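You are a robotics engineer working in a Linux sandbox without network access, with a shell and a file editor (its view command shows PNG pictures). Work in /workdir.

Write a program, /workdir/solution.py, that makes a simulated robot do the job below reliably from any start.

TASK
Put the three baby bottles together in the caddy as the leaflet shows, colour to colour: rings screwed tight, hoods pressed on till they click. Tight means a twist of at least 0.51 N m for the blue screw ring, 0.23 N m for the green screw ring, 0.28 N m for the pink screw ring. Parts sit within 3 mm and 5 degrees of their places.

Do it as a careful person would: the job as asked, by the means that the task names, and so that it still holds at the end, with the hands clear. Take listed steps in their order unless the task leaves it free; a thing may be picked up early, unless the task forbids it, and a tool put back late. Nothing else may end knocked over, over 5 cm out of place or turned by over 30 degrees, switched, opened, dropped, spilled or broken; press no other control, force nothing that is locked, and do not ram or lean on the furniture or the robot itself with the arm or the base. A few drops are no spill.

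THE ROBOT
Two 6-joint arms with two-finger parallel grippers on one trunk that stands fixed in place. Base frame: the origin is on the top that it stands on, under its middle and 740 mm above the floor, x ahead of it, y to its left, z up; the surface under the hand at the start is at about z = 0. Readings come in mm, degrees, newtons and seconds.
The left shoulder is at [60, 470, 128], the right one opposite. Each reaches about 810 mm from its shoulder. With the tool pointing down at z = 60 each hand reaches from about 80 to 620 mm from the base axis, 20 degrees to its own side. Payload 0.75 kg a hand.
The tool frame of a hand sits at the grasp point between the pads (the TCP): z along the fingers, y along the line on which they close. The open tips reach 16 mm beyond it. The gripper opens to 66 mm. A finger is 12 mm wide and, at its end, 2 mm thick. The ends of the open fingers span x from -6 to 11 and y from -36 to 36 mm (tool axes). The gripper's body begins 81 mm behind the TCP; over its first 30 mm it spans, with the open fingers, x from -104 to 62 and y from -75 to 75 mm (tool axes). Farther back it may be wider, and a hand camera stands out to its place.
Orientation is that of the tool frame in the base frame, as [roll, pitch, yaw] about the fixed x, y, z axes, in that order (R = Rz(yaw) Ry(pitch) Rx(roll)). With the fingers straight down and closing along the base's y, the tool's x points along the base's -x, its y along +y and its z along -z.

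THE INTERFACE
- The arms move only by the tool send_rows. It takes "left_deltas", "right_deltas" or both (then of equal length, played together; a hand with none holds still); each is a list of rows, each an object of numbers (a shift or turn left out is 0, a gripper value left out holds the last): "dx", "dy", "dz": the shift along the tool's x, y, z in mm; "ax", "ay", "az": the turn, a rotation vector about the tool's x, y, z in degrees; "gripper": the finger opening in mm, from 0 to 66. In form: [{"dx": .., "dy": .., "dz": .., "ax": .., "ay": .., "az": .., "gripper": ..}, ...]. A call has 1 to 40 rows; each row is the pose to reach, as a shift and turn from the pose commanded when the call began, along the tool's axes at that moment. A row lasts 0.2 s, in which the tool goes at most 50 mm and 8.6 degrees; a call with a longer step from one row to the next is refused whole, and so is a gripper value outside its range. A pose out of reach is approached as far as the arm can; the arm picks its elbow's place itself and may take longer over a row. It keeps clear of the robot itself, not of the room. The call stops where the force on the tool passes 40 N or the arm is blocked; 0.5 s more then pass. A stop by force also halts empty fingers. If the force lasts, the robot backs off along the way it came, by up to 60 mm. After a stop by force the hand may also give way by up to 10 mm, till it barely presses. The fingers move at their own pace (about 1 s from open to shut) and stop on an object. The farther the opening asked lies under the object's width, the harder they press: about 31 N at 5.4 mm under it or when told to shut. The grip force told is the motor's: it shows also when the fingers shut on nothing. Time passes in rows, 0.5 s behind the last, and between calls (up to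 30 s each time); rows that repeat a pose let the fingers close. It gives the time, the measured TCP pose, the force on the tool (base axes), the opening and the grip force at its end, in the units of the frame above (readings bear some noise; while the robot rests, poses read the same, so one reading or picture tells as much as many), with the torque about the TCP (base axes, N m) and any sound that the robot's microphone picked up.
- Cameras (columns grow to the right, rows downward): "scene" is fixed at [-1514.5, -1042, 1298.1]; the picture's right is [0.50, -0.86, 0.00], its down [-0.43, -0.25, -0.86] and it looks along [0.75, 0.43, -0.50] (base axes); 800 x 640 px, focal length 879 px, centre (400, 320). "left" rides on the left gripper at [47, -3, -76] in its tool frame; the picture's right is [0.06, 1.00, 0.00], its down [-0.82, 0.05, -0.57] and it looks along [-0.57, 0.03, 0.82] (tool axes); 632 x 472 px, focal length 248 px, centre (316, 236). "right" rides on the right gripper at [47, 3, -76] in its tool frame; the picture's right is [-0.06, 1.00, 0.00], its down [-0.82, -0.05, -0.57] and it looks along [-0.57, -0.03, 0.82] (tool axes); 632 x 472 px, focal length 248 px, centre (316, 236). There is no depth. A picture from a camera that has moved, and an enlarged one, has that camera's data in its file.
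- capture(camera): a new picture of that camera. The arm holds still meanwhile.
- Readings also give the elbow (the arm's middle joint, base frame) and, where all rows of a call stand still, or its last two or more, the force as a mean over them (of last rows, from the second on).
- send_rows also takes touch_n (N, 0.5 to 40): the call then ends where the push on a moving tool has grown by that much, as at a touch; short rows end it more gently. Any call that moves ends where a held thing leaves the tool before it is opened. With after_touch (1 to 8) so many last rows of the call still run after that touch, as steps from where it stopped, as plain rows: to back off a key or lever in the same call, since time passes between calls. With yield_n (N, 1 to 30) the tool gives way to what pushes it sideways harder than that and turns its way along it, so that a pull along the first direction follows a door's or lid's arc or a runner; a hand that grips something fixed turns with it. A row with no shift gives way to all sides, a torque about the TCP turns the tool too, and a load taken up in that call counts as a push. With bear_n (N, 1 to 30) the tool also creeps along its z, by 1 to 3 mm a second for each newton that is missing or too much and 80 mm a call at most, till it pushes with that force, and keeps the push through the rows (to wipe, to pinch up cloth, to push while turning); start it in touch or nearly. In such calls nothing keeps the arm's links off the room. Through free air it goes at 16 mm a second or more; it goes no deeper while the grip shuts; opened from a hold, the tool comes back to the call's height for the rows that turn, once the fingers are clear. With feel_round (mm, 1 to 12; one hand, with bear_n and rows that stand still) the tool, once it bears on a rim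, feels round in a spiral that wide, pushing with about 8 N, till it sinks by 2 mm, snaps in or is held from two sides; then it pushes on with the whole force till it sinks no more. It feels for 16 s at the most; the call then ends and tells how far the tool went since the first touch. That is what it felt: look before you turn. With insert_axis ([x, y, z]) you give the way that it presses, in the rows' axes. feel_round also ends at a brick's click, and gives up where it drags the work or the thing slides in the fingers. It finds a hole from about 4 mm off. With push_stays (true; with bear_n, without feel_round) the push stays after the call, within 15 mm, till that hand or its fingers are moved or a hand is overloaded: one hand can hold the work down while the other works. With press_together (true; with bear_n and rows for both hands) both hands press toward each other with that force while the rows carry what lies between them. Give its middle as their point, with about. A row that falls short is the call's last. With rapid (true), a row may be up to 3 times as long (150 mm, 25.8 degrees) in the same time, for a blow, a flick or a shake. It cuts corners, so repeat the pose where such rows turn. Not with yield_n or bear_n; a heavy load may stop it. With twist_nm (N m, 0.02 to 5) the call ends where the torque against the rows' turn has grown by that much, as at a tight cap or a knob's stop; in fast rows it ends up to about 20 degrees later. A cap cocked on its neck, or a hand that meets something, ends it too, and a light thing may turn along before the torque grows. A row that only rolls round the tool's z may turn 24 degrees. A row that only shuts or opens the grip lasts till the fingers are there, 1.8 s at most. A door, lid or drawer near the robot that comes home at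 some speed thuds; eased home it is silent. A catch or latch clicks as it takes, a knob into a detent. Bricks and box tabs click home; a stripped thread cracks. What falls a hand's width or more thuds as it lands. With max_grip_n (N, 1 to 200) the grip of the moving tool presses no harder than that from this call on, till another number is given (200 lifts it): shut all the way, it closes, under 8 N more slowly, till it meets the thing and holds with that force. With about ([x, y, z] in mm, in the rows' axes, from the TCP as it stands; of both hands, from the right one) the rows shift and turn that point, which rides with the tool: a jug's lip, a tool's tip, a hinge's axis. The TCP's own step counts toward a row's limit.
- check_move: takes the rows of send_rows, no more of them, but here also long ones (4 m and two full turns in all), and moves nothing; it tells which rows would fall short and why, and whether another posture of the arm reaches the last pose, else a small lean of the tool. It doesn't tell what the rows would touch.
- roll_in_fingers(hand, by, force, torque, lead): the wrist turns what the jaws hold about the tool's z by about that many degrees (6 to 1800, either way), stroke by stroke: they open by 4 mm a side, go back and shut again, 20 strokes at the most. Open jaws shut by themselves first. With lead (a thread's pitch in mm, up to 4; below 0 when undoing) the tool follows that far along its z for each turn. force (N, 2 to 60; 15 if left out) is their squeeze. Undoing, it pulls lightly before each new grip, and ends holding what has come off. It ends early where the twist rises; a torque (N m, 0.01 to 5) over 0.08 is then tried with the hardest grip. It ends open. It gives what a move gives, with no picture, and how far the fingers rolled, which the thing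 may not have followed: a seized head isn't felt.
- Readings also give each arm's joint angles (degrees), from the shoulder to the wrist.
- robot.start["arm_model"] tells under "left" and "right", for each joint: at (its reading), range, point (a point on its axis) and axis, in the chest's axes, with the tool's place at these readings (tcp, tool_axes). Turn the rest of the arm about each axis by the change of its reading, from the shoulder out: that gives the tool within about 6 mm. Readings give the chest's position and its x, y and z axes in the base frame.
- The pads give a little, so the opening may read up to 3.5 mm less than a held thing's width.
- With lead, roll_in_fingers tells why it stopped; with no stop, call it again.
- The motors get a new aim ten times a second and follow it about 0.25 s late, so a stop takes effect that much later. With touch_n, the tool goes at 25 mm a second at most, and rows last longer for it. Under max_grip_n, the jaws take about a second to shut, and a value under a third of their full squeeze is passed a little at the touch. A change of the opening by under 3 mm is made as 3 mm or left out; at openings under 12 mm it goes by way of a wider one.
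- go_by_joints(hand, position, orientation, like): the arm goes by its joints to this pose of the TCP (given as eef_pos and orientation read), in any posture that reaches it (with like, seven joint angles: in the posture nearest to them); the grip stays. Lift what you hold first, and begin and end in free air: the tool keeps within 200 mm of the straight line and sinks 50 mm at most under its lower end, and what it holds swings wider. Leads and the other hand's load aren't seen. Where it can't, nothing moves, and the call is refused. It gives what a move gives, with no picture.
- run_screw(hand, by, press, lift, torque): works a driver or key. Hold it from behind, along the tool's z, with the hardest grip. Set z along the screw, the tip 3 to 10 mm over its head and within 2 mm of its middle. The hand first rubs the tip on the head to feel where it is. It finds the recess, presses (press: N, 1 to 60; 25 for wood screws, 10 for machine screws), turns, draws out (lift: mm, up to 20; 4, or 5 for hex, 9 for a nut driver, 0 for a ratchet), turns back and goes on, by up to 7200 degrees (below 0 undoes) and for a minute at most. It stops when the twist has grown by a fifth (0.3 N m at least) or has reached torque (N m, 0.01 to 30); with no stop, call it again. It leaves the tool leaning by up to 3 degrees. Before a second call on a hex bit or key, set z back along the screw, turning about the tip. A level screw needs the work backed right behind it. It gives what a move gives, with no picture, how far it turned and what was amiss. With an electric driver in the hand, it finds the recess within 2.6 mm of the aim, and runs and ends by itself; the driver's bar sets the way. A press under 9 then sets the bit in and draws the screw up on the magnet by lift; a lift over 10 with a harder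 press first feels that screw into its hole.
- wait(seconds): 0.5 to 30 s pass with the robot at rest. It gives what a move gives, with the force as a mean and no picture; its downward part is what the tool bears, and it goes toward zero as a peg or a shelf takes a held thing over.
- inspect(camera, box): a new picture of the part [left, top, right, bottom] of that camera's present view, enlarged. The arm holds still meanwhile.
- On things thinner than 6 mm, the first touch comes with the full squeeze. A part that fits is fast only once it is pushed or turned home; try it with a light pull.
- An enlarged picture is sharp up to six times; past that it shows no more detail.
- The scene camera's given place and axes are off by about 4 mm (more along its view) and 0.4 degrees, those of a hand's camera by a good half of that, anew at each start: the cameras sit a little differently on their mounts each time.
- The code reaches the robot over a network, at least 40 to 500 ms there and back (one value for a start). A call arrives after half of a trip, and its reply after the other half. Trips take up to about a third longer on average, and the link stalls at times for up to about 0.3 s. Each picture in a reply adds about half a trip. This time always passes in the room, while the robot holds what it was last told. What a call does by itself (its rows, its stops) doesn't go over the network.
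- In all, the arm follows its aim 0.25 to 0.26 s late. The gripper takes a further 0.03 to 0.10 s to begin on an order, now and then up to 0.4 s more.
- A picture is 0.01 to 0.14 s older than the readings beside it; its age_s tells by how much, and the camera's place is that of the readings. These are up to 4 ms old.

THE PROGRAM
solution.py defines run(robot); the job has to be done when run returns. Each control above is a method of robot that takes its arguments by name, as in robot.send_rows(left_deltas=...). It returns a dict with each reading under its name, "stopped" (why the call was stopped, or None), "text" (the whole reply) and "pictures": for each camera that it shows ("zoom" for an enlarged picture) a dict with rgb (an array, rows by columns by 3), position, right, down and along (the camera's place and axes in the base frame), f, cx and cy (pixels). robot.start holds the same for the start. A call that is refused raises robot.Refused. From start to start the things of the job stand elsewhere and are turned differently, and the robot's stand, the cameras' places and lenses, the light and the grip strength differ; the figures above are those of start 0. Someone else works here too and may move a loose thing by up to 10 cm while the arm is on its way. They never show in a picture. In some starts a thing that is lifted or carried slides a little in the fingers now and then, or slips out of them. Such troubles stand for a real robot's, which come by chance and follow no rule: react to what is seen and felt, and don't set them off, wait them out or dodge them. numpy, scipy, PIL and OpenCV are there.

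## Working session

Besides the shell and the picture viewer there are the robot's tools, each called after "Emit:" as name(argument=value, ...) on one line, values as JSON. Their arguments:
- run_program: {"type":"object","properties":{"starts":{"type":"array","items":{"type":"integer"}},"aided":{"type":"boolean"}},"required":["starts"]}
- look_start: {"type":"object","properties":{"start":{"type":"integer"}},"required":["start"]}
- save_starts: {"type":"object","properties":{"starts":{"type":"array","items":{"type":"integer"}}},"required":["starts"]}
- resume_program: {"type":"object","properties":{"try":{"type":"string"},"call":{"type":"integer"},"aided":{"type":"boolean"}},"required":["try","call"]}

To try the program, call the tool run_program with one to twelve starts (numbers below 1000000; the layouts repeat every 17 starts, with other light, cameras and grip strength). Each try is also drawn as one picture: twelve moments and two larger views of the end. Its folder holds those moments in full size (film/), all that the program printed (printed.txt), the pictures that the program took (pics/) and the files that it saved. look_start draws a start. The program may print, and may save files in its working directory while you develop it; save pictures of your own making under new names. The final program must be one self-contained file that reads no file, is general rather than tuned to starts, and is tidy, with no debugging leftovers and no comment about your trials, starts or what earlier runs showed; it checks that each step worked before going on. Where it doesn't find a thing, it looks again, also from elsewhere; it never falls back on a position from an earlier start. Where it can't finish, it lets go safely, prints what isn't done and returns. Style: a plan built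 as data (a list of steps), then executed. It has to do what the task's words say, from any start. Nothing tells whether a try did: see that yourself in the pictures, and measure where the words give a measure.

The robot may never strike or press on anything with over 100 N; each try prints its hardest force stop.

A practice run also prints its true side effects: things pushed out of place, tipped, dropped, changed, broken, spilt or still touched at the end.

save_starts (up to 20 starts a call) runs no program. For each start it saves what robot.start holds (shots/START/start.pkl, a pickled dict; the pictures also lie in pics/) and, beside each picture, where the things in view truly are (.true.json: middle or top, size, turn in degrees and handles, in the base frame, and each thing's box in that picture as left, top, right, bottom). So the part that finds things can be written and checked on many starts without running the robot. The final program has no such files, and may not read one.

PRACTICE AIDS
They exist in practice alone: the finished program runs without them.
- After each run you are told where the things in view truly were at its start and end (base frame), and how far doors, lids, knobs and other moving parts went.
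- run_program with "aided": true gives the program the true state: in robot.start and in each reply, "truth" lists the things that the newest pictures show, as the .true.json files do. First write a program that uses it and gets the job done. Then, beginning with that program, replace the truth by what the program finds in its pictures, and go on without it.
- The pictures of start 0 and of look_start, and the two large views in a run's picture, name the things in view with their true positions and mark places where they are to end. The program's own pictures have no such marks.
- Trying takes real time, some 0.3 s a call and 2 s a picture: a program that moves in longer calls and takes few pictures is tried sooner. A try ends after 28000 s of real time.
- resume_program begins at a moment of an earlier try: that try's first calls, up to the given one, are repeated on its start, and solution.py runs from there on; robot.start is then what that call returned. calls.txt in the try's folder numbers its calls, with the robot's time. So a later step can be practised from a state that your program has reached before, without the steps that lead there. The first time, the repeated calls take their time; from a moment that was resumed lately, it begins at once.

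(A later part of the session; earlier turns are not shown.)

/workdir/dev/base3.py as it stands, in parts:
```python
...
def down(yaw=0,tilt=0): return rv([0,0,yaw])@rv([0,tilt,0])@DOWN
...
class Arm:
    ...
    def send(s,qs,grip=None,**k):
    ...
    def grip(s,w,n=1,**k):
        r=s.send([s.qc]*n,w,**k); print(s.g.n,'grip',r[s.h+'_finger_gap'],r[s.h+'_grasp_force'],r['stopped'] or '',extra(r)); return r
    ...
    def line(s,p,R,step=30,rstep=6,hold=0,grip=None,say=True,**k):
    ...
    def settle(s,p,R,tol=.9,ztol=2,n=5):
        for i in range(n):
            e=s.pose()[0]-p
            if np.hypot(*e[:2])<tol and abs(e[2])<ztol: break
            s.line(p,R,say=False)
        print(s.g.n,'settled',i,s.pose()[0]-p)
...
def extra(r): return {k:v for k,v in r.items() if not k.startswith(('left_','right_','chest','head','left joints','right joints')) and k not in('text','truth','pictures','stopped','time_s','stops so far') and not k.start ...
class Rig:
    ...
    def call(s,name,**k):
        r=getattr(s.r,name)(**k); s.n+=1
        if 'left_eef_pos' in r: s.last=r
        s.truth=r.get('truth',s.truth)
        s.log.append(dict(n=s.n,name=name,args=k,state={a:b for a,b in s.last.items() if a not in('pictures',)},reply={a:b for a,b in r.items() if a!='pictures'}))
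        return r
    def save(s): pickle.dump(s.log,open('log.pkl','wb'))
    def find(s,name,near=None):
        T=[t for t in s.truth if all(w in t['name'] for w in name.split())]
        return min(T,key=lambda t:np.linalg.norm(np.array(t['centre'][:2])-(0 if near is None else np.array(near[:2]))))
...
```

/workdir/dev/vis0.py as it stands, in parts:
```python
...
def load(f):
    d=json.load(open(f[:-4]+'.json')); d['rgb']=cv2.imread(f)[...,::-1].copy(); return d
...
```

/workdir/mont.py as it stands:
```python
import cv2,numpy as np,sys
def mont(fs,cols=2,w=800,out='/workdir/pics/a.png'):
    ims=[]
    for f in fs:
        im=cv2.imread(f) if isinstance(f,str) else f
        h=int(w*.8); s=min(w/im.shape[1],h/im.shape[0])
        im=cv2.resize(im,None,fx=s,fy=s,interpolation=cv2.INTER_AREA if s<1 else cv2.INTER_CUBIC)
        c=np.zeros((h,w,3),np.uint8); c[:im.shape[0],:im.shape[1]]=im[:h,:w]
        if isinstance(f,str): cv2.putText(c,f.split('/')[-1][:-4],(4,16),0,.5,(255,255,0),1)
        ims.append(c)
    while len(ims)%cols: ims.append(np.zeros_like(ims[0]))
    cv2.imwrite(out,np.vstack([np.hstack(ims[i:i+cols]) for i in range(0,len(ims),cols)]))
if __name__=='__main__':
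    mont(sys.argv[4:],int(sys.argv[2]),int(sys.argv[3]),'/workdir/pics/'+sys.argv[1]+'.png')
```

Emit:
resume_program(try="runs/013_start14", call=65, aided=true)

```text
start 14: the program ran to its end; ended at 266 s after 7 calls; force stops 0; side effects: none; picture: runs/014_start14/film.png
truly, at the start (base frame, mm): bottle caddy middle [332.0, -25.0, 17.0], turned -94.0 degrees; blue baby bottle middle [330.0, -273.0, 53.0], turned 10.0 degrees; bottle teat middle [256.0, 233.0, 20.0], turned -163.0 degrees; green baby bottle middle [176.0, -80.0, 53.0], turned -137.0 degrees; bottle teat middle [197.0, 5.0, 20.0], turned 69.0 degrees; pink baby bottle middle [435.0, -298.0, 53.0], turned -64.0 degrees; bottle teat middle [230.0, 109.0, 20.0], turned -54.0 degrees; blue screw ring middle [397.0, 216.0, 8.0], turned 137.0 degrees; blue bottle hood middle [229.0, -277.0, 26.0], turned -165.0 degrees; green screw ring middle [432.0, 102.0, 8.0], turned 38.0 degrees; green bottle hood middle [364.0, -540.0, 26.0], turned -125.0 degrees; pink screw ring middle [418.0, 372.0, 8.0], turned -166.0 degrees; pink bottle hood middle [346.0, -369.0, 26.0], turned 48.0 degrees; baby bottle leaflet middle [602.0, 36.0, 133.0], turned -94.0 degrees
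truly, at the end (base frame, mm): bottle caddy middle [332.0, -25.0, 17.0], turned -94.0 degrees; blue baby bottle middle [339.0, 59.0, 63.0], turned 123.0 degrees; bottle teat middle [256.0, 233.0, 20.0], turned -163.0 degrees; green baby bottle middle [176.0, -80.0, 53.0], turned -137.0 degrees; bottle teat middle [197.0, 5.0, 20.0], turned 69.0 degrees; pink baby bottle middle [435.0, -298.0, 53.0], turned -64.0 degrees; bottle teat middle [338.0, 59.0, 133.0], turned -145.0 degrees; blue screw ring middle [339.0, 59.0, 119.0], turned -110.0 degrees; blue bottle hood middle [229.0, -277.0, 26.0], turned -165.0 degrees; green screw ring middle [432.0, 102.0, 8.0], turned 38.0 degrees; green bottle hood middle [364.0, -540.0, 26.0], turned -125.0 degrees; pink screw ring middle [418.0, 372.0, 8.0], turned -166.0 degrees; pink bottle hood middle [346.0, -369.0, 26.0], turned 48.0 degrees; baby bottle leaflet middle [602.0, 36.0, 133.0], turned -94.0 degrees
 144.0 tilt 0 [113.0, 152.0]
2 l t 162.3 [337.93  59.94 159.71] yaw 150.6 F [-1.2, 2.0, 0.2] [0.08, 0.09, 0.01] gap 5.8 16.7 the arm has no room for the strokes {'fingers rolled': 128.0, 'strokes': 4}
     ['fingers rolled: 128.0', 'strokes: 4', 'stopped: the arm has no room for the strokes']
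      blue screw ring [340.0, 59.0, 119.0] yaw -99.0 tilt 0 [111.0, 127.0]
      blue baby bottle [340.0, 59.0, 63.0] yaw 135.0 tilt 0 [10.0, 116.0]
      bottle teat [339.0, 59.0, 133.0] yaw 35.0 tilt 0 [113.0, 152.0]
3 l t 211.4 [336.53  59.84 159.81] yaw 148.9 F [4.5, -6.2, 0.9] [-0.11, -0.02, -0.01] gap 52.5 0.0  {'fingers rolled': 180.0, 'strokes': 3}
     ['fingers rolled: 180.0', 'strokes: 3']
      blue screw ring [340.0, 58.0, 119.0] yaw -109.0 tilt 0 [111.0, 127.0]
      blue baby bottle [340.0, 58.0, 63.0] yaw 124.0 tilt 0 [10.0, 116.0]
      bottle teat [338.0, 58.0, 133.0] yaw -144.0 tilt 0 [113.0, 152.0]
4 l t 258.8 [335.24  61.15 205.72] yaw -115.7 F [-7.6, 10.9, -8.8] [-0.3, -0.18, 0.0] gap 65.9 0.1 the force on the tool changed by as much as was asked; the commanded pose is now the measured one {'fingers rolled': 12.0, 'strokes': 1}
     ['stopped: the force on the tool changed by as much as was asked; the commanded pose is now the measured one', 'fingers rolled: 12.0', 'strokes: 1']
      blue screw ring [339.0, 59.0, 119.0] yaw -110.0 tilt 0 [111.0, 127.0]
      blue baby bottle [339.0, 59.0, 63.0] yaw 123.0 tilt 0 [10.0, 116.0]
      bottle teat [338.0, 59.0, 133.0] yaw -145.0 tilt 0 [113.0, 152.0]
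5 l t 263.9 [334.84  60.95 206.84] yaw -115.7 F [3.2, -5.4, 3.2] [0.29, 0.14, 0.03] gap 0.0 16.8 the jaws are shut, and hold nothing {'fingers rolled': 0.0, 'strokes': 0}
     ['fingers rolled: 0.0', 'strokes: 0', 'stopped: the jaws are shut, and hold nothing']
      blue screw ring [339.0, 59.0, 119.0] yaw -110.0 tilt 0 [111.0, 127.0]
      blue baby bottle [339.0, 59.0, 63.0] yaw 123.0 tilt 0 [10.0, 116.0]
      bottle teat [338.0, 59.0, 133.0] yaw -145.0 tilt 0 [113.0, 152.0]
6 l t 266.1 [334.94  61.05 206.74] yaw -115.7 F [2.5, -4.3, 2.7] [0.27, 0.07, 0.03] gap 0.0 16.8 the jaws are shut, and hold nothing {'fingers rolled': 0.0, 'strokes': 0}
     ['fingers rolled: 0.0', 'strokes: 0', 'stopped: the jaws are shut, and hold nothing']
      blue screw ring [339.0, 59.0, 119.0] yaw -110.0 tilt 0 [111.0, 127.0]
      blue baby bottle [339.0, 59.0, 63.0] yaw 123.0 tilt 0 [10.0, 116.0]
      bottle teat [338.0, 59.0, 133.0] yaw -145.0 tilt 0 [113.0, 152.0]
```

```bash
cd /workdir; sed -n 18,32p runs/014_start14/printed.txt | cut -c1-400; cat runs/014_start14/calls.txt | tail -8
```

```text
left joints allow a turn about the tool's z of: [180.0, -160.0]
chest position: [-0.2, -0.2, 128.2]
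chest axes: [[1.0, 0.0, 0.0], [0.0, 1.0, 0.0], [0.0, 0.0, 1.0]]
head pan, tilt: [-10.5, 58.9]
1 l t 114.1 [339.75  60.01 156.29] yaw 162.0 F [-7.3, 10.0, -6.2] [-0.27, -0.15, 0.01] gap 65.6 0.0 the force on the tool changed by as much as was asked; the commanded pose is now the measured one {'fingers rolled': 160.0, 'strokes': 2}
     ['stopped: the force on the tool changed by as much as was asked; the commanded pose is now the measured one', 'fingers rolled: 160.0', 'strokes: 2']
      blue screw ring [340.0, 59.0, 119.0] yaw -22.0 tilt 0 [111.0, 127.0]
      blue baby bottle [340.0, 59.0, 63.0] yaw -149.0 tilt 0 [10.0, 116.0]
      bottle teat [340.0, 58.0, 133.0] yaw 144.0 tilt 0 [113.0, 152.0]
2 l t 162.3 [337.93  59.94 159.71] yaw 150.6 F [-1.2, 2.0, 0.2] [0.08, 0.09, 0.01] gap 5.8 16.7 the arm has no room for the strokes {'fingers rolled': 128.0, 'strokes': 4}
     ['fingers rolled: 128.0', 'strokes: 4', 'stopped: the arm has no room for the strokes']
      blue screw ring [340.0, 59.0, 119.0] yaw -99.0 tilt 0 [111.0, 127.0]
      blue baby bottle [340.0, 59.0, 63.0] yaw 135.0 tilt 0 [10.0, 116.0]
      bottle teat [339.0, 59.0, 133.0] yaw 35.0 tilt 0 [113.0, 152.0]
3 l t 211.4 [336.53  59.84 159.81] yaw 148.9 F [4.5, -6.2, 0.9] [-0.11, -0.02, -0.01] gap 52.5 0.0  {'fingers rolled': 180.0, 'strokes': 3}
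65 85.6 s send_rows
66 114.1 s roll_in_fingers
67 162.3 s roll_in_fingers
68 211.4 s roll_in_fingers
69 258.8 s roll_in_fingers
70 263.9 s roll_in_fingers
71 266.1 s roll_in_fingers
72 266.3 s capture
```

View /workdir/runs/014_start14/film.png

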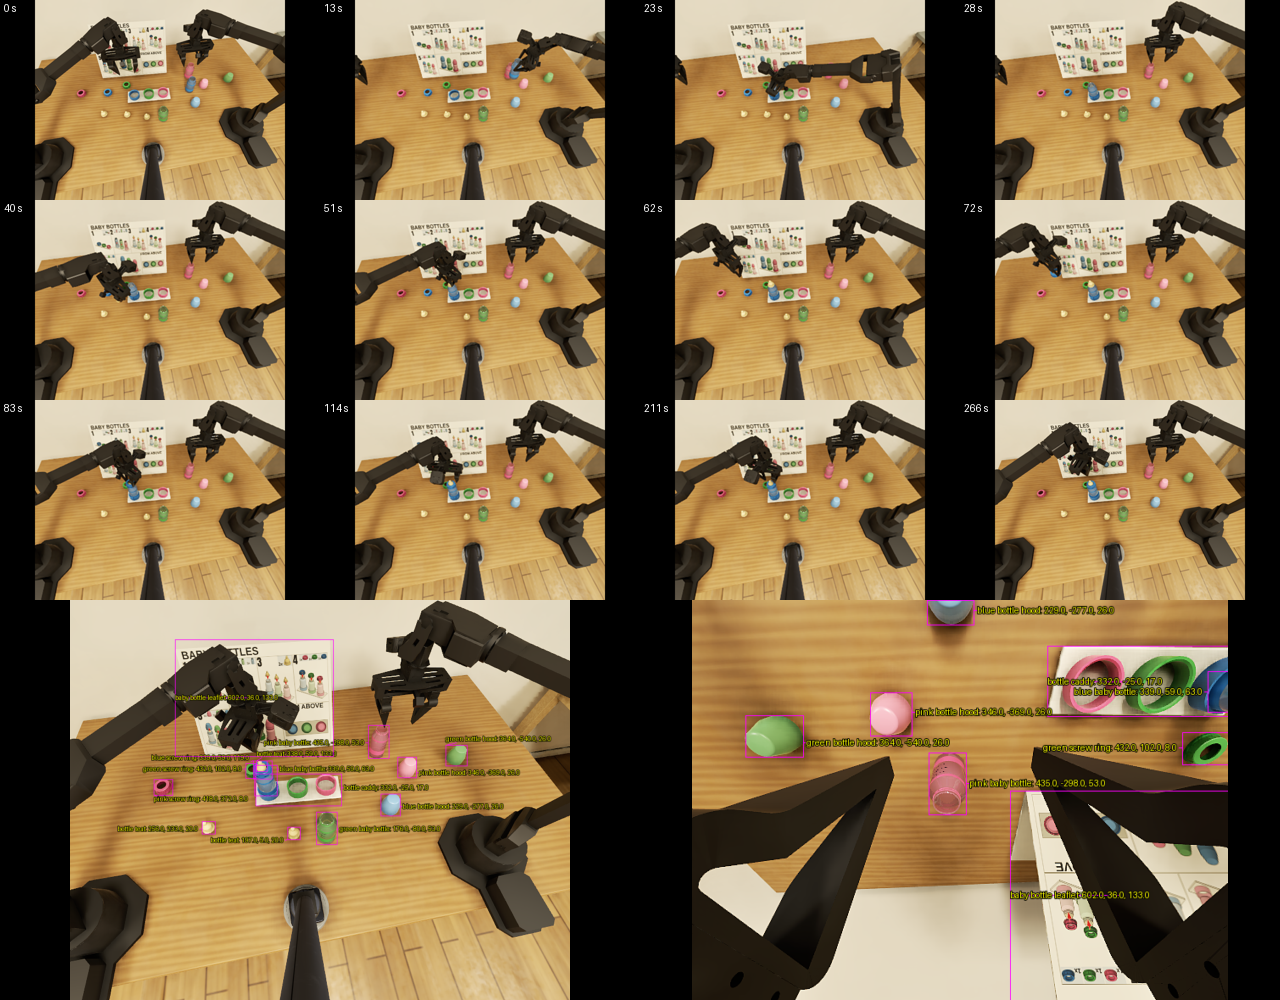

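```bash
cd /workdir; python3 - <<'E'
import pickle
L=pickle.load(open('runs/013_start14/log.pkl','rb')); print(L[64]['n'],L[64]['qs'][-1].tolist()); print([l for l in L if l.get('h')=='right'][-1]['qs'][-1].tolist())
E
cat dev/base3.py > solution.py; cat >> solution.py <<'E'
def run(robot):
  g=Rig(robot)
  try:
    L=Arm(g,'left',[0.06,-1.02,1.18,0.96,-1.43,-0.37]); A=Arm(g,'right',[0.59,0.28,0,-1.5,-0.25,0.7])
    LL=pickle.load(open('/workdir/runs/013_start14/log.pkl','rb')) if 0 else None
    L.qc=np.array(QC)
    C=np.array([339,59,0.])
    def st():
        a=g.find('blue ring'); b=g.find('blue baby'); t=g.find('teat',C)
        print('      ring',a['centre'],a['foot_top_z'],a['tilt'],'rel',(a['yaw']-b['yaw'])%360,'bottle',b['centre'],b['yaw'],b['tilt'],'teat',t['centre'],(t['yaw']-b['yaw'])%360)
    st(); z=131
    for press in (6,12,20,20,20,20):
        L.grip(62); L.line(C+(z-2)*Z,down(30),rstep=8); L.settle(C+(z-2)*Z,down(30)); L.grip(0); st()
        for yaw in (30,-10,-50,-90,-130):
            L.line(C+(z-2-press)*Z,down(yaw),rstep=8); st()
        z=g.find('blue ring')['centre'][2]+12
        L.line(C+(z-2)*Z,down(-130))
  finally: g.save()
E
python3 - <<'E'
import pickle
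L=pickle.load(open('/workdir/runs/013_start14/log.pkl','rb'))
s=open('/workdir/solution.py').read().replace('np.array(QC)','np.array(%s)'%L[64]['qs'][-1].tolist()); open('/workdir/solution.py','w').write(s)
E
```

```text
65 [55.80393115705458, 27.75522624762921, 65.78473326774795, -0.9861993218628475, 85.11297675152231, 6.106733966047104]
[35.425598228836236, -6.77250229625755, 93.39185488437388, 1.5841519756426756, 91.97320832031264, 35.53559822883624]
```

Emit:
resume_program(try="runs/013_start14", call=65, aided=true)

```text
start 14: the program ran to its end; ended at 196 s after 58 calls; force stops 0; side effects: bb ring blue is still touched; picture: runs/015_start14/film.png
truly, at the start (base frame, mm): bottle caddy middle [332.0, -25.0, 17.0], turned -94.0 degrees; blue baby bottle middle [330.0, -273.0, 53.0], turned 10.0 degrees; bottle teat middle [256.0, 233.0, 20.0], turned -163.0 degrees; green baby bottle middle [176.0, -80.0, 53.0], turned -137.0 degrees; bottle teat middle [197.0, 5.0, 20.0], turned 69.0 degrees; pink baby bottle middle [435.0, -298.0, 53.0], turned -64.0 degrees; bottle teat middle [230.0, 109.0, 20.0], turned -54.0 degrees; blue screw ring middle [397.0, 216.0, 8.0], turned 137.0 degrees; blue bottle hood middle [229.0, -277.0, 26.0], turned -165.0 degrees; green screw ring middle [432.0, 102.0, 8.0], turned 38.0 degrees; green bottle hood middle [364.0, -540.0, 26.0], turned -125.0 degrees; pink screw ring middle [418.0, 372.0, 8.0], turned -166.0 degrees; pink bottle hood middle [346.0, -369.0, 26.0], turned 48.0 degrees; baby bottle leaflet middle [602.0, 36.0, 133.0], turned -94.0 degrees
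truly, at the end (base frame, mm): bottle caddy middle [332.0, -25.0, 17.0], turned -94.0 degrees; blue baby bottle middle [339.0, 59.0, 66.0], turned -36.0 degrees; bottle teat middle [256.0, 233.0, 20.0], turned -163.0 degrees; green baby bottle middle [176.0, -80.0, 53.0], turned -137.0 degrees; bottle teat middle [197.0, 5.0, 20.0], turned 69.0 degrees; pink baby bottle middle [435.0, -298.0, 53.0], turned -64.0 degrees; bottle teat middle [341.0, 59.0, 135.0], turned -105.0 degrees; blue screw ring middle [340.0, 58.0, 116.0], turned -94.0 degrees; blue bottle hood middle [229.0, -277.0, 26.0], turned -165.0 degrees; green screw ring middle [432.0, 102.0, 8.0], turned 38.0 degrees; green bottle hood middle [364.0, -540.0, 26.0], turned -125.0 degrees; pink screw ring middle [418.0, 372.0, 8.0], turned -166.0 degrees; pink bottle hood middle [346.0, -369.0, 26.0], turned 48.0 degrees; baby bottle leaflet middle [602.0, 36.0, 133.0], turned -94.0 degrees
 57.0, 113.0] [105.0, 122.0] 1 rel 304.0 bottle [341.0, 58.0, 63.0] -123.0 1 teat [342.0, 57.0, 133.0] 293.0
46 l [339.  59. 103.] err [-0.09 -0.76 17.95] [-1.72 -0.83  1.12] F [-11.6, 15.6, 14.1] [-0.42, 0.06, 0.26]  
      ring [340.0, 56.0, 113.0] [104.0, 122.0] 1 rel 304.0 bottle [340.0, 57.0, 63.0] -162.0 1 teat [341.0, 55.0, 133.0] 293.0
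47 l [339.  59. 103.] err [-0.8  -1.55 17.34] [-1.57 -0.91  1.01] F [-5.4, 9.3, 17.3] [-0.26, 0.23, 0.25]  
      ring [339.0, 55.0, 113.0] [104.0, 123.0] 2 rel 304.0 bottle [340.0, 57.0, 64.0] 159.0 2 teat [339.0, 54.0, 133.0] 292.0
48 l [339.  59. 103.] err [ 1.62  0.33 15.83] [-1.4  -0.96  1.21] F [-4.1, 6.0, 18.2] [-0.16, 0.04, 0.29]  
      ring [341.0, 57.0, 113.0] [105.0, 121.0] 0 rel 303.0 bottle [341.0, 58.0, 63.0] 121.0 0 teat [340.0, 56.0, 132.0] 292.0
49 l [339.  59. 123.] err [ 0.54 -0.54 -0.81] [-0.28 -0.23  0.09] F [-9.7, 15.3, -0.5] [-0.34, -0.19, 0.03]  
50 grip 62.4 0.1  
51 l [339.  59. 123.] err [ 0.44 -0.05 -0.04] [ 0.09 -0.22 -0.21] F [5.6, -8.6, 0.6] [-0.03, -0.04, -0.02]  
51 settled 0 [ 0.44 -0.05 -0.04]
52 grip 47.7 31.7  
      ring [339.0, 58.0, 113.0] [105.0, 121.0] 0 rel 303.0 bottle [339.0, 58.0, 63.0] 121.0 0 teat [338.0, 57.0, 133.0] 292.0
53 l [339.  59. 103.] err [ 0.81 -0.18 19.02] [-1.17 -0.85 -0.2 ] F [2.8, -5.5, 28.1] [0.46, 0.32, 0.01]  
      ring [340.0, 57.0, 113.0] [105.0, 121.0] 1 rel 303.0 bottle [339.0, 58.0, 63.0] 121.0 1 teat [339.0, 56.0, 133.0] 292.0
54 l [339.  59. 103.] err [ 1.41 -0.06 18.93] [-1.57 -1.13  1.41] F [0.5, 0.0, 23.0] [0.12, 0.29, 0.27]  
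      ring [340.0, 58.0, 113.0] [105.0, 121.0] 1 rel 303.0 bottle [340.0, 58.0, 63.0] 83.0 1 teat [339.0, 57.0, 133.0] 292.0
55 l [339.  59. 103.] err [ 0.21 -1.96 18.57] [-2.01 -0.94  1.32] F [0.0, 0.7, 24.7] [0.15, 0.46, 0.3]  
      ring [339.0, 57.0, 113.0] [105.0, 122.0] 1 rel 303.0 bottle [339.0, 58.0, 63.0] 43.0 1 teat [338.0, 57.0, 133.0] 292.0
56 l [339.  59. 103.] err [-0.49 -1.75 17.76] [-1.77 -0.91  1.12] F [-9.6, 13.6, 14.8] [-0.35, 0.15, 0.21]  
      ring [339.0, 57.0, 113.0] [105.0, 122.0] 1 rel 302.0 bottle [339.0, 58.0, 63.0] 4.0 1 teat [339.0, 58.0, 133.0] 292.0
57 l [339.  59. 103.] err [-0.39 -0.36 17.13] [-1.42 -0.82  1.31] F [0.7, -1.4, 22.8] [0.34, 0.49, 0.28]  
      ring [340.0, 58.0, 113.0] [105.0, 121.0] 1 rel 302.0 bottle [340.0, 58.0, 63.0] -35.0 1 teat [340.0, 59.0, 133.0] 292.0
58 l [339.  59. 123.] err [ 0.04 -0.94 -0.81] [-0.22 -0.15 -0.01] F [-9.6, 12.8, 0.3] [-0.39, -0.25, 0.01]
```

```bash
cd /workdir; cat runs/015_start14/printed.txt | cut -c1-200 | grep -v -e grip -e settled | sed 's/\[339. *59. *//'
```

```text
      ring [339.0, 59.0, 119.0] [111.0, 127.0] 0 rel 127.0 bottle [339.0, 59.0, 63.0] 10.0 0 teat [339.0, 60.0, 133.0] 294.0
2 l 129.] err [ 0.03  0.55 -0.36] [ 0.13 -0.08 -0.13] F [1.1, -2.7, 1.7] [0.13, 0.08, 0.0]  
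      ring [339.0, 59.0, 119.0] [111.0, 127.0] 0 rel 127.0 bottle [339.0, 59.0, 63.0] 10.0 0 teat [339.0, 60.0, 133.0] 294.0
4 l 123.] err [0.34 0.35 5.16] [-0.1  -0.09  0.07] F [5.6, -9.4, 18.5] [0.7, 0.33, 0.06]  
      ring [340.0, 59.0, 119.0] [111.0, 127.0] 0 rel 127.0 bottle [340.0, 59.0, 63.0] 10.0 0 teat [339.0, 59.0, 132.0] 294.0
5 l 123.] err [ 0.63 -0.44  5.08] [-0.34 -0.33  0.47] F [1.8, -3.9, 12.9] [0.43, 0.33, 0.06]  
      ring [340.0, 58.0, 118.0] [110.0, 127.0] 0 rel 89.0 bottle [340.0, 58.0, 63.0] 9.0 0 teat [339.0, 59.0, 132.0] 293.0
6 l 123.] err [ 0.43 -0.84  4.39] [-0.48 -0.29  0.47] F [5.7, -9.0, 17.4] [0.35, 0.3, 0.13]  
      ring [340.0, 58.0, 118.0] [110.0, 126.0] 0 rel 51.0 bottle [340.0, 58.0, 63.0] 7.0 0 teat [339.0, 58.0, 132.0] 293.0
7 l 123.] err [-0.68 -1.23  4.08] [-0.38 -0.3   0.67] F [3.1, -5.0, 13.4] [-0.01, 0.4, 0.09]  
      ring [339.0, 57.0, 118.0] [109.0, 126.0] 1 rel 13.0 bottle [339.0, 58.0, 63.0] 5.0 0 teat [338.0, 58.0, 132.0] 294.0
8 l 123.] err [-0.67 -0.74  3.89] [-0.37 -0.01  0.48] F [-3.3, 3.6, 7.9] [-0.2, 0.13, 0.07]  
      ring [339.0, 58.0, 117.0] [109.0, 125.0] 0 rel 334.0 bottle [339.0, 58.0, 63.0] 4.0 0 teat [339.0, 59.0, 132.0] 294.0
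9 l 127.] err [-0.15 -1.17  0.18] [ 0.04  0.16 -0.13] F [-11.2, 14.9, -0.2] [-0.24, -0.06, 0.04]  
11 l 127.] err [-0.46  0.94 -2.26] [ 0.42  0.2  -0.42] F [-2.1, 1.9, -4.7] [-0.27, -0.23, -0.03]  
      ring [340.0, 57.0, 118.0] [110.0, 126.0] 0 rel 333.0 bottle [340.0, 58.0, 64.0] 4.0 0 teat [339.0, 58.0, 133.0] 293.0
14 l 115.] err [ 0.11 -0.29 11.6 ] [-1.05 -0.65 -0.01] F [6.3, -10.9, 22.1] [0.46, 0.32, -0.03]  
      ring [340.0, 58.0, 117.0] [109.0, 125.0] 0 rel 333.0 bottle [340.0, 57.0, 63.0] 4.0 0 teat [339.0, 58.0, 132.0] 293.0
15 l 115.] err [ 0.21 -0.58 11.2 ] [-1.14 -0.9   0.49] F [-3.9, 5.1, 13.0] [0.14, 0.29, 0.12]  
      ring [340.0, 57.0, 117.0] [109.0, 125.0] 0 rel 294.0 bottle [340.0, 57.0, 63.0] 4.0 0 teat [339.0, 58.0, 132.0] 293.0
16 l 115.] err [ 0.22 -1.61 11.22] [-1.07 -0.53  0.39] F [-4.5, 6.8, 9.7] [-0.17, 0.17, 0.11]  
      ring [340.0, 57.0, 116.0] [108.0, 125.0] 1 rel 266.0 bottle [340.0, 57.0, 63.0] -8.0 1 teat [339.0, 57.0, 132.0] 293.0
17 l 115.] err [-0.37 -2.01 10.74] [-1.18 -0.31  0.69] F [1.5, -3.9, 14.3] [-0.07, 0.41, 0.1]  
      ring [339.0, 56.0, 116.0] [108.0, 125.0] 1 rel 228.0 bottle [340.0, 57.0, 63.0] -9.0 1 teat [339.0, 57.0, 133.0] 293.0
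18 l 115.] err [-0.08 -0.91  9.81] [-0.83 -0.41  0.59] F [1.7, -3.6, 14.5] [0.13, 0.35, 0.1]  
      ring [339.0, 57.0, 116.0] [107.0, 124.0] 1 rel 189.0 bottle [340.0, 57.0, 63.0] -10.0 0 teat [339.0, 58.0, 132.0] 293.0
19 l 126.] err [-0.36 -0.45 -0.03] [-0.09  0.   -0.12] F [-10.8, 15.1, 0.3] [-0.26, -0.21, 0.02]  
21 l 126.] err [-0.37  0.65  0.04] [ 0.21 -0.03 -0.12] F [-5.3, 8.9, -4.3] [-0.22, -0.16, -0.01]  
      ring [339.0, 59.0, 116.0] [108.0, 124.0] 0 rel 190.0 bottle [339.0, 59.0, 64.0] -11.0 0 teat [339.0, 60.0, 133.0] 294.0
23 l 106.] err [ 1.01 -1.28 18.53] [-1.46 -1.13  0.09] F [2.7, -5.6, 27.6] [0.45, 0.31, 0.08]  
      ring [341.0, 56.0, 116.0] [107.0, 124.0] 1 rel 190.0 bottle [341.0, 57.0, 63.0] -11.0 1 teat [341.0, 57.0, 132.0] 294.0
24 l 106.] err [ 0.71 -1.97 18.36] [-1.76 -1.    0.6 ] F [3.1, -2.9, 23.4] [0.08, 0.33, 0.11]  
      ring [341.0, 56.0, 115.0] [107.0, 124.0] 1 rel 150.0 bottle [340.0, 57.0, 63.0] -11.0 1 teat [341.0, 56.0, 133.0] 293.0
25 l 106.] err [-0.49 -3.16 18.18] [-2.08 -0.87  0.71] F [1.3, -3.1, 21.3] [-0.23, 0.36, 0.1]  
      ring [339.0, 54.0, 115.0] [106.0, 124.0] 2 rel 113.0 bottle [340.0, 56.0, 63.0] -13.0 2 teat [339.0, 55.0, 133.0] 294.0
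26 l 106.] err [-1.5  -3.16 17.17] [-1.88 -0.82  0.41] F [-3.8, 4.1, 18.2] [-0.21, 0.29, 0.15]  
      ring [338.0, 55.0, 115.0] [106.0, 124.0] 2 rel 73.0 bottle [339.0, 56.0, 64.0] -14.0 2 teat [338.0, 55.0, 133.0] 294.0
27 l 106.] err [-0.39 -0.47 15.22] [-1.22 -0.74  0.4 ] F [-4.1, 5.9, 16.4] [0.26, 0.44, 0.1]  
      ring [340.0, 57.0, 114.0] [106.0, 122.0] 0 rel 34.0 bottle [340.0, 57.0, 63.0] -15.0 0 teat [339.0, 58.0, 132.0] 293.0
28 l 124.] err [ 0.35 -1.37 -0.5 ] [-0.02  0.07 -0.22] F [-9.9, 13.5, 0.0] [-0.34, -0.23, -0.01]  
30 l 124.] err [-0.86  0.55 -4.33] [ 0.24  0.32 -0.41] F [4.2, -8.4, -2.3] [-0.27, -0.27, -0.09]  
      ring [339.0, 58.0, 116.0] [108.0, 124.0] 0 rel 34.0 bottle [339.0, 58.0, 65.0] -15.0 0 teat [339.0, 59.0, 134.0] 293.0
33 l 104.] err [ 1.   -1.47 19.94] [-1.63 -1.23  0.1 ] F [3.9, -5.7, 28.9] [0.55, 0.37, 0.09]  
      ring [341.0, 57.0, 114.0] [105.0, 122.0] 1 rel 33.0 bottle [340.0, 57.0, 63.0] -15.0 1 teat [341.0, 57.0, 132.0] 293.0
34 l 104.] err [ 0.81 -1.85 19.37] [-2.1  -1.16  0.31] F [5.4, -8.3, 27.0] [0.22, 0.39, 0.08]  
      ring [341.0, 56.0, 113.0] [105.0, 122.0] 1 rel 354.0 bottle [340.0, 57.0, 63.0] -16.0 1 teat [341.0, 57.0, 132.0] 293.0
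35 l 104.] err [-0.1  -1.85 18.55] [-1.82 -1.18  0.42] F [-5.2, 8.7, 15.6] [-0.44, 0.04, 0.1]  
      ring [339.0, 57.0, 113.0] [105.0, 121.0] 1 rel 315.0 bottle [340.0, 57.0, 63.0] -17.0 1 teat [339.0, 57.0, 132.0] 293.0
36 l 104.] err [-0.29 -1.76 17.76] [-1.87 -0.82  0.92] F [-1.8, 2.2, 19.9] [0.07, 0.55, 0.21]  
      ring [340.0, 57.0, 113.0] [105.0, 121.0] 0 rel 305.0 bottle [340.0, 57.0, 63.0] -47.0 0 teat [340.0, 58.0, 132.0] 293.0
37 l 104.] err [-0.29 -1.26 17.34] [-1.62 -0.91  1.01] F [-6.6, 8.4, 17.6] [0.0, 0.23, 0.23]  
      ring [340.0, 57.0, 113.0] [105.0, 121.0] 0 rel 305.0 bottle [340.0, 57.0, 63.0] -87.0 0 teat [341.0, 58.0, 132.0] 293.0
38 l 123.] err [ 0.55 -2.07  0.81] [-0.15 -0.07  0.18] F [-10.1, 13.9, -0.7] [-0.46, -0.16, 0.02]  
40 l 123.] err [-0.15  1.05 -2.84] [ 0.29  0.24 -0.11] F [0.8, -0.7, -4.5] [-0.19, -0.13, -0.02]  
      ring [339.0, 58.0, 113.0] [105.0, 121.0] 0 rel 304.0 bottle [339.0, 58.0, 63.0] -87.0 0 teat [340.0, 58.0, 133.0] 292.0
44 l 103.] err [-0.4  -1.26 19.14] [-1.56 -0.96 -0.29] F [2.1, -4.9, 27.9] [0.39, 0.44, -0.1]  
      ring [340.0, 57.0, 113.0] [105.0, 121.0] 1 rel 304.0 bottle [340.0, 57.0, 63.0] -87.0 1 teat [341.0, 57.0, 133.0] 293.0
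45 l 103.] err [ 0.3  -0.25 18.03] [-1.66 -1.01  1.42] F [-1.8, 2.1, 21.5] [0.06, 0.15, 0.27]  
      ring [341.0, 57.0, 113.0] [105.0, 122.0] 1 rel 304.0 bottle [341.0, 58.0, 63.0] -123.0 1 teat [342.0, 57.0, 133.0] 293.0
46 l 103.] err [-0.09 -0.76 17.95] [-1.72 -0.83  1.12] F [-11.6, 15.6, 14.1] [-0.42, 0.06, 0.26]  
      ring [340.0, 56.0, 113.0] [104.0, 122.0] 1 rel 304.0 bottle [340.0, 57.0, 63.0] -162.0 1 teat [341.0, 55.0, 133.0] 293.0
47 l 103.] err [-0.8  -1.55 17.34] [-1.57 -0.91  1.01] F [-5.4, 9.3, 17.3] [-0.26, 0.23, 0.25]  
      ring [339.0, 55.0, 113.0] [104.0, 123.0] 2 rel 304.0 bottle [340.0, 57.0, 64.0] 159.0 2 teat [339.0, 54.0, 133.0] 292.0
48 l 103.] err [ 1.62  0.33 15.83] [-1.4  -0.96  1.21] F [-4.1, 6.0, 18.2] [-0.16, 0.04, 0.29]  
      ring [341.0, 57.0, 113.0] [105.0, 121.0] 0 rel 303.0 bottle [341.0, 58.0, 63.0] 121.0 0 teat [340.0, 56.0, 132.0] 292.0
49 l 123.] err [ 0.54 -0.54 -0.81] [-0.28 -0.23  0.09] F [-9.7, 15.3, -0.5] [-0.34, -0.19, 0.03]  
51 l 123.] err [ 0.44 -0.05 -0.04] [ 0.09 -0.22 -0.21] F [5.6, -8.6, 0.6] [-0.03, -0.04, -0.02]  
      ring [339.0, 58.0, 113.0] [105.0, 121.0] 0 rel 303.0 bottle [339.0, 58.0, 63.0] 121.0 0 teat [338.0, 57.0, 133.0] 292.0
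53 l 103.] err [ 0.81 -0.18 19.02] [-1.17 -0.85 -0.2 ] F [2.8, -5.5, 28.1] [0.46, 0.32, 0.01]  
      ring [340.0, 57.0, 113.0] [105.0, 121.0] 1 rel 303.0 bottle [339.0, 58.0, 63.0] 121.0 1 teat [339.0, 56.0, 133.0] 292.0
54 l 103.] err [ 1.41 -0.06 18.93] [-1.57 -1.13  1.41] F [0.5, 0.0, 23.0] [0.12, 0.29, 0.27]  
      ring [340.0, 58.0, 113.0] [105.0, 121.0] 1 rel 303.0 bottle [340.0, 58.0, 63.0] 83.0 1 teat [339.0, 57.0, 133.0] 292.0
55 l 103.] err [ 0.21 -1.96 18.57] [-2.01 -0.94  1.32] F [0.0, 0.7, 24.7] [0.15, 0.46, 0.3]  
      ring [339.0, 57.0, 113.0] [105.0, 122.0] 1 rel 303.0 bottle [339.0, 58.0, 63.0] 43.0 1 teat [338.0, 57.0, 133.0] 292.0
56 l 103.] err [-0.49 -1.75 17.76] [-1.77 -0.91  1.12] F [-9.6, 13.6, 14.8] [-0.35, 0.15, 0.21]  
      ring [339.0, 57.0, 113.0] [105.0, 122.0] 1 rel 302.0 bottle [339.0, 58.0, 63.0] 4.0 1 teat [339.0, 58.0, 133.0] 292.0
57 l 103.] err [-0.39 -0.36 17.13] [-1.42 -0.82  1.31] F [0.7, -1.4, 22.8] [0.34, 0.49, 0.28]  
      ring [340.0, 58.0, 113.0] [105.0, 121.0] 1 rel 302.0 bottle [340.0, 58.0, 63.0] -35.0 1 teat [340.0, 59.0, 133.0] 292.0
58 l 123.] err [ 0.04 -0.94 -0.81] [-0.22 -0.15 -0.01] F [-9.6, 12.8, 0.3] [-0.39, -0.25, 0.01]  
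```

```bash
cd /workdir; cat > dev/mk.py <<'E'
import sys,pickle,numpy as np,glob
# usage: mk.py body.py [run:call ...]  -> solution.py with the commands tracked up to that call
src=open('/workdir/dev/base3.py').read()+open(sys.argv[1]).read()
QC={}
for a in sys.argv[2:]:
    run,n=a.split(':')
    for l in pickle.load(open(glob.glob('/workdir/runs/'+run+'*')[0]+'/log.pkl','rb')):
        if l.get('h') and l['n']<=int(n): QC[l['h']]=l['qs'][-1].tolist()
open('/workdir/solution.py','w').write(src.replace('QC_',repr(QC)))
E
cat > dev/e1.py <<'E'
def run(robot):
  g=Rig(robot)
  try:
    L=Arm(g,'left',[0.06,-1.02,1.18,0.96,-1.43,-0.37]); A=Arm(g,'right',[0.59,0.28,0,-1.5,-0.25,0.7])
    QC=QC_; L.qc=np.array(QC['left']); A.qc=np.array(QC['right'])
    C=np.array([339,59,0.])
    def st():
        a=g.find('blue ring'); b=g.find('blue baby'); t=g.find('teat',C)
        print('      ring',a['centre'],a['tilt'],a['yaw'],'rel',(a['yaw']-b['yaw'])%360,'bottle',b['centre'],b['yaw'],b['tilt'])
    L.line(C+200*Z,down(-130)); L.line(C+[0,100,240],down(25),rstep=8)
    R=down(0,-80); A.line([330,-150,240],down(0,-60)); A.line(C+[-70,0,200],R); A.line(C+[-70,0,80],R,step=15); A.settle(C+[-70,0,80],R); g.call('capture',camera='right')
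    A.line(C+[-3,0,75],R,step=12); A.settle(C+[-3,0,75],R); st(); A.grip(0); st(); g.call('capture',camera='right')
    L.line(C+200*Z,down(25)); L.line(C+123*Z,down(25),step=12); L.settle(C+123*Z,down(25)); g.call('capture',camera='left'); L.grip(0); st()
    g.call('capture',camera='scene')
    q=L.qc.copy()
    for i in range(1,21):
        r=L.send([q+[0,0,0,0,0,-3*i]]); print(g.n,-3*i,'lag',(L.q()-L.qc)[5].round(2),r['left_torque'],r['right_torque'],r['left_finger_gap'],r['stopped'],extra(r)); st()
        if r['stopped']: break
  finally: g.save()
E
python3 dev/mk.py dev/e1.py 013:65 015:39
```

```text
(no output)
```

Emit:
resume_program(try="runs/015_start14", call=104, aided=true)

```text
start 14: the program ran to its end; ended at 236 s after 44 calls; force stops 0; side effects: bb ring blue is still touched; picture: runs/016_start14/film.png
truly, at the start (base frame, mm): bottle caddy middle [332.0, -25.0, 17.0], turned -94.0 degrees; blue baby bottle middle [330.0, -273.0, 53.0], turned 10.0 degrees; bottle teat middle [256.0, 233.0, 20.0], turned -163.0 degrees; green baby bottle middle [176.0, -80.0, 53.0], turned -137.0 degrees; bottle teat middle [197.0, 5.0, 20.0], turned 69.0 degrees; pink baby bottle middle [435.0, -298.0, 53.0], turned -64.0 degrees; bottle teat middle [230.0, 109.0, 20.0], turned -54.0 degrees; blue screw ring middle [397.0, 216.0, 8.0], turned 137.0 degrees; blue bottle hood middle [229.0, -277.0, 26.0], turned -165.0 degrees; green screw ring middle [432.0, 102.0, 8.0], turned 38.0 degrees; green bottle hood middle [364.0, -540.0, 26.0], turned -125.0 degrees; pink screw ring middle [418.0, 372.0, 8.0], turned -166.0 degrees; pink bottle hood middle [346.0, -369.0, 26.0], turned 48.0 degrees; baby bottle leaflet middle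 [602.0, 36.0, 133.0], turned -94.0 degrees
truly, at the end (base frame, mm): bottle caddy middle [333.0, -25.0, 17.0], turned -95.0 degrees; blue baby bottle middle [339.0, 59.0, 63.0], turned -147.0 degrees; bottle teat middle [256.0, 233.0, 20.0], turned -163.0 degrees; green baby bottle middle [176.0, -80.0, 53.0], turned -137.0 degrees; bottle teat middle [197.0, 5.0, 20.0], turned 69.0 degrees; pink baby bottle middle [435.0, -298.0, 53.0], turned -64.0 degrees; bottle teat middle [340.0, 59.0, 133.0], turned 145.0 degrees; blue screw ring middle [339.0, 59.0, 113.0], turned 157.0 degrees; blue bottle hood middle [229.0, -277.0, 26.0], turned -165.0 degrees; green screw ring middle [432.0, 102.0, 8.0], turned 38.0 degrees; pink screw ring middle [418.0, 372.0, 8.0], turned -166.0 degrees; baby bottle leaflet middle [602.0, 36.0, 133.0], turned -94.0 degrees
[339.0, 58.0, 113.0] 0 -155.0 rel 304.0 bottle [339.0, 58.0, 63.0] -99.0 0
29 -15 lag 0.63 [-0.05, 0.06, 0.06] [0.03, 0.06, 0.07] 46.7 None 
      ring [339.0, 58.0, 113.0] 0 -158.0 rel 304.0 bottle [339.0, 58.0, 63.0] -102.0 0
30 -18 lag 0.36 [0.04, -0.13, 0.1] [0.02, 0.05, 0.06] 46.7 None 
      ring [339.0, 58.0, 113.0] 0 -161.0 rel 304.0 bottle [339.0, 58.0, 63.0] -105.0 0
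31 -21 lag 0.78 [-0.04, 0.1, 0.07] [0.01, 0.04, 0.07] 46.7 None 
      ring [339.0, 58.0, 113.0] 0 -164.0 rel 304.0 bottle [339.0, 58.0, 63.0] -108.0 0
32 -24 lag 0.63 [0.03, -0.14, 0.05] [0.02, 0.04, 0.03] 46.7 None 
      ring [339.0, 58.0, 113.0] 0 -167.0 rel 304.0 bottle [339.0, 58.0, 63.0] -111.0 0
33 -27 lag 0.83 [0.22, 0.23, 0.16] [0.04, 0.04, 0.0] 46.7 None 
      ring [339.0, 58.0, 113.0] 0 -170.0 rel 304.0 bottle [339.0, 58.0, 63.0] -114.0 0
34 -30 lag 0.42 [0.12, 0.09, 0.07] [0.01, 0.07, 0.02] 46.7 None 
      ring [339.0, 59.0, 113.0] 0 -173.0 rel 304.0 bottle [339.0, 59.0, 63.0] -117.0 0
35 -33 lag 0.62 [0.5, 0.31, 0.16] [0.02, 0.02, 0.02] 46.7 None 
      ring [339.0, 59.0, 113.0] 0 -176.0 rel 304.0 bottle [339.0, 59.0, 63.0] -120.0 0
36 -36 lag 0.47 [0.06, -0.21, 0.08] [0.0, 0.02, -0.01] 46.7 None 
      ring [339.0, 59.0, 113.0] 0 -179.0 rel 304.0 bottle [339.0, 59.0, 63.0] -123.0 0
37 -39 lag 0.66 [0.49, 0.29, 0.13] [-0.01, 0.02, 0.01] 46.7 None 
      ring [339.0, 59.0, 113.0] 0 178.0 rel 304.0 bottle [339.0, 58.0, 63.0] -126.0 0
38 -42 lag 0.12 [0.31, 0.05, 0.06] [-0.01, 0.02, 0.05] 46.7 None 
      ring [339.0, 59.0, 113.0] 0 175.0 rel 304.0 bottle [339.0, 59.0, 63.0] -129.0 0
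39 -45 lag 0.41 [0.41, 0.3, 0.07] [0.05, 0.03, 0.04] 46.7 None 
      ring [339.0, 59.0, 113.0] 0 172.0 rel 304.0 bottle [339.0, 59.0, 63.0] -132.0 0
40 -48 lag 0.66 [0.44, 0.34, 0.09] [0.02, 0.01, 0.05] 46.7 None 
      ring [339.0, 59.0, 113.0] 0 169.0 rel 304.0 bottle [339.0, 59.0, 63.0] -135.0 0
41 -51 lag 0.51 [0.24, 0.19, 0.13] [0.01, 0.05, 0.04] 46.7 None 
      ring [339.0, 59.0, 113.0] 0 166.0 rel 304.0 bottle [339.0, 59.0, 63.0] -138.0 0
42 -54 lag 0.61 [0.25, 0.18, 0.1] [0.03, 0.01, 0.01] 46.7 None 
      ring [339.0, 59.0, 113.0] 0 163.0 rel 304.0 bottle [339.0, 59.0, 63.0] -141.0 0
43 -57 lag 0.71 [0.38, 0.26, 0.11] [0.01, 0.01, 0.03] 46.7 None 
      ring [339.0, 59.0, 113.0] 0 160.0 rel 304.0 bottle [339.0, 59.0, 63.0] -144.0 0
44 -60 lag 0.1 [0.14, -0.12, 0.02] [0.01, 0.04, 0.01] 46.7 None 
      ring [339.0, 59.0, 113.0] 0 157.0 rel 304.0 bottle [339.0, 59.0, 63.0] -147.0 0
```

```bash
cd /workdir; head -n 45 runs/016_start14/printed.txt | cut -c1-200
```

```text
1 l [339.  59. 200.] err [-0.33  0.6  -1.25] [ 0.07 -0.12  0.05] F [-11.3, 15.0, -6.9] [-0.2, -0.23, 0.02]  
2 l [339. 159. 240.] err [ 0.49 -0.17 -1.13] [ 0.08  0.31 -0.33] F [10.8, -12.2, 5.0] [-0.2, -0.28, -0.02]  
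3 r [ 330. -150.  240.] err [-0.07 -1.27 -1.77] [ 0.42  0.54 -0.31] F [1.8, 0.9, 5.1] [0.21, 0.15, 0.21]  
4 r [269.  59. 200.] err [  49.92 -171.76   29.41] [ 0.66 17.13 -0.13] F [-1.9, -11.7, -4.0] [0.21, 0.23, 0.23]  {'right hand out of reach, approached as far as the arm can': "row 2 (row 2: the arm wo
5 r [269.  59.  80.] err [  35.85 -208.34   64.22] [ 0.97 20.97 -0.43] F [-1.3, -11.6, 0.3] [0.17, 0.25, 0.19]  {'right hand out of reach, approached as far as the arm can': "row 16 (row 16: the arm w
10 settled 4 [  37.09 -210.26   66.14]
12 r [336.  59.  75.] err [  29.1  -210.12   41.52] [ 1.11 21.03 -0.6 ] F [-3.7, -10.3, 1.4] [0.18, 0.28, 0.17]  
17 settled 4 [  30.1  -210.62   42.12]
      ring [339.0, 59.0, 113.0] 0 -143.0 rel 305.0 bottle [339.0, 59.0, 63.0] -88.0 0
18 grip 0.0 23.0  
      ring [339.0, 59.0, 113.0] 0 -143.0 rel 305.0 bottle [339.0, 59.0, 63.0] -88.0 0
20 l [339.  59. 200.] err [-1.45  1.22  0.86] [-0.33  0.   -0.05] F [-10.8, 16.5, -7.4] [-0.31, -0.12, -0.04]  
21 l [339.  59. 123.] err [-0.16  0.36  0.86] [ 0.02 -0.05  0.08] F [0.9, -2.4, 5.1] [0.27, 0.15, 0.0]  
21 settled 0 [-0.16  0.36  0.86]
23 grip 46.7 32.2  
      ring [339.0, 59.0, 113.0] 0 -143.0 rel 305.0 bottle [339.0, 59.0, 63.0] -88.0 0
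25 -3 lag 0.34 [0.39, 0.3, 0.07] [0.01, 0.06, 0.02] 46.7 None 
      ring [340.0, 59.0, 113.0] 0 -146.0 rel 304.0 bottle [340.0, 59.0, 63.0] -90.0 0
26 -6 lag 0.4 [-0.07, -0.19, 0.07] [0.06, 0.05, 0.06] 46.7 None 
      ring [339.0, 59.0, 113.0] 0 -149.0 rel 304.0 bottle [339.0, 58.0, 63.0] -93.0 0
27 -9 lag 0.52 [0.3, 0.23, 0.09] [0.02, 0.04, 0.03] 46.7 None 
      ring [339.0, 59.0, 113.0] 0 -152.0 rel 304.0 bottle [339.0, 58.0, 63.0] -96.0 0
28 -12 lag 0.38 [0.06, -0.17, 0.09] [0.01, 0.05, 0.02] 46.7 None 
      ring [339.0, 58.0, 113.0] 0 -155.0 rel 304.0 bottle [339.0, 58.0, 63.0] -99.0 0
29 -15 lag 0.63 [-0.05, 0.06, 0.06] [0.03, 0.06, 0.07] 46.7 None 
      ring [339.0, 58.0, 113.0] 0 -158.0 rel 304.0 bottle [339.0, 58.0, 63.0] -102.0 0
30 -18 lag 0.36 [0.04, -0.13, 0.1] [0.02, 0.05, 0.06] 46.7 None 
      ring [339.0, 58.0, 113.0] 0 -161.0 rel 304.0 bottle [339.0, 58.0, 63.0] -105.0 0
31 -21 lag 0.78 [-0.04, 0.1, 0.07] [0.01, 0.04, 0.07] 46.7 None 
      ring [339.0, 58.0, 113.0] 0 -164.0 rel 304.0 bottle [339.0, 58.0, 63.0] -108.0 0
32 -24 lag 0.63 [0.03, -0.14, 0.05] [0.02, 0.04, 0.03] 46.7 None 
      ring [339.0, 58.0, 113.0] 0 -167.0 rel 304.0 bottle [339.0, 58.0, 63.0] -111.0 0
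33 -27 lag 0.83 [0.22, 0.23, 0.16] [0.04, 0.04, 0.0] 46.7 None 
      ring [339.0, 58.0, 113.0] 0 -170.0 rel 304.0 bottle [339.0, 58.0, 63.0] -114.0 0
34 -30 lag 0.42 [0.12, 0.09, 0.07] [0.01, 0.07, 0.02] 46.7 None 
      ring [339.0, 59.0, 113.0] 0 -173.0 rel 304.0 bottle [339.0, 59.0, 63.0] -117.0 0
35 -33 lag 0.62 [0.5, 0.31, 0.16] [0.02, 0.02, 0.02] 46.7 None 
      ring [339.0, 59.0, 113.0] 0 -176.0 rel 304.0 bottle [339.0, 59.0, 63.0] -120.0 0
36 -36 lag 0.47 [0.06, -0.21, 0.08] [0.0, 0.02, -0.01] 46.7 None 
      ring [339.0, 59.0, 113.0] 0 -179.0 rel 304.0 bottle [339.0, 59.0, 63.0] -123.0 0
37 -39 lag 0.66 [0.49, 0.29, 0.13] [-0.01, 0.02, 0.01] 46.7 None 
      ring [339.0, 59.0, 113.0] 0 178.0 rel 304.0 bottle [339.0, 58.0, 63.0] -126.0 0
38 -42 lag 0.12 [0.31, 0.05, 0.06] [-0.01, 0.02, 0.05] 46.7 None 
      ring [339.0, 59.0, 113.0] 0 175.0 rel 304.0 bottle [339.0, 59.0, 63.0] -129.0 0
39 -45 lag 0.41 [0.41, 0.3, 0.07] [0.05, 0.03, 0.04] 46.7 None 
```

```bash
cd /workdir; sed -n 4,5p runs/016_start14/printed.txt | cut -c100-900; python3 mont.py a 2 800 runs/016_start14/pics/*_scene.png | true; ls runs/016_start14/pics | grep png
```

```text
 0.23, 0.23]  {'right hand out of reach, approached as far as the arm can': "row 2 (row 2: the arm would meet the robot's body; short by 14.0 mm and 1.0 degrees)"}
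0.25, 0.19]  {'right hand out of reach, approached as far as the arm can': "row 16 (row 16: the arm would meet the robot's body; short by 10.0 mm and 1.0 degrees)"}
146_right.png
156_right.png
159_left.png
161_scene.png
```

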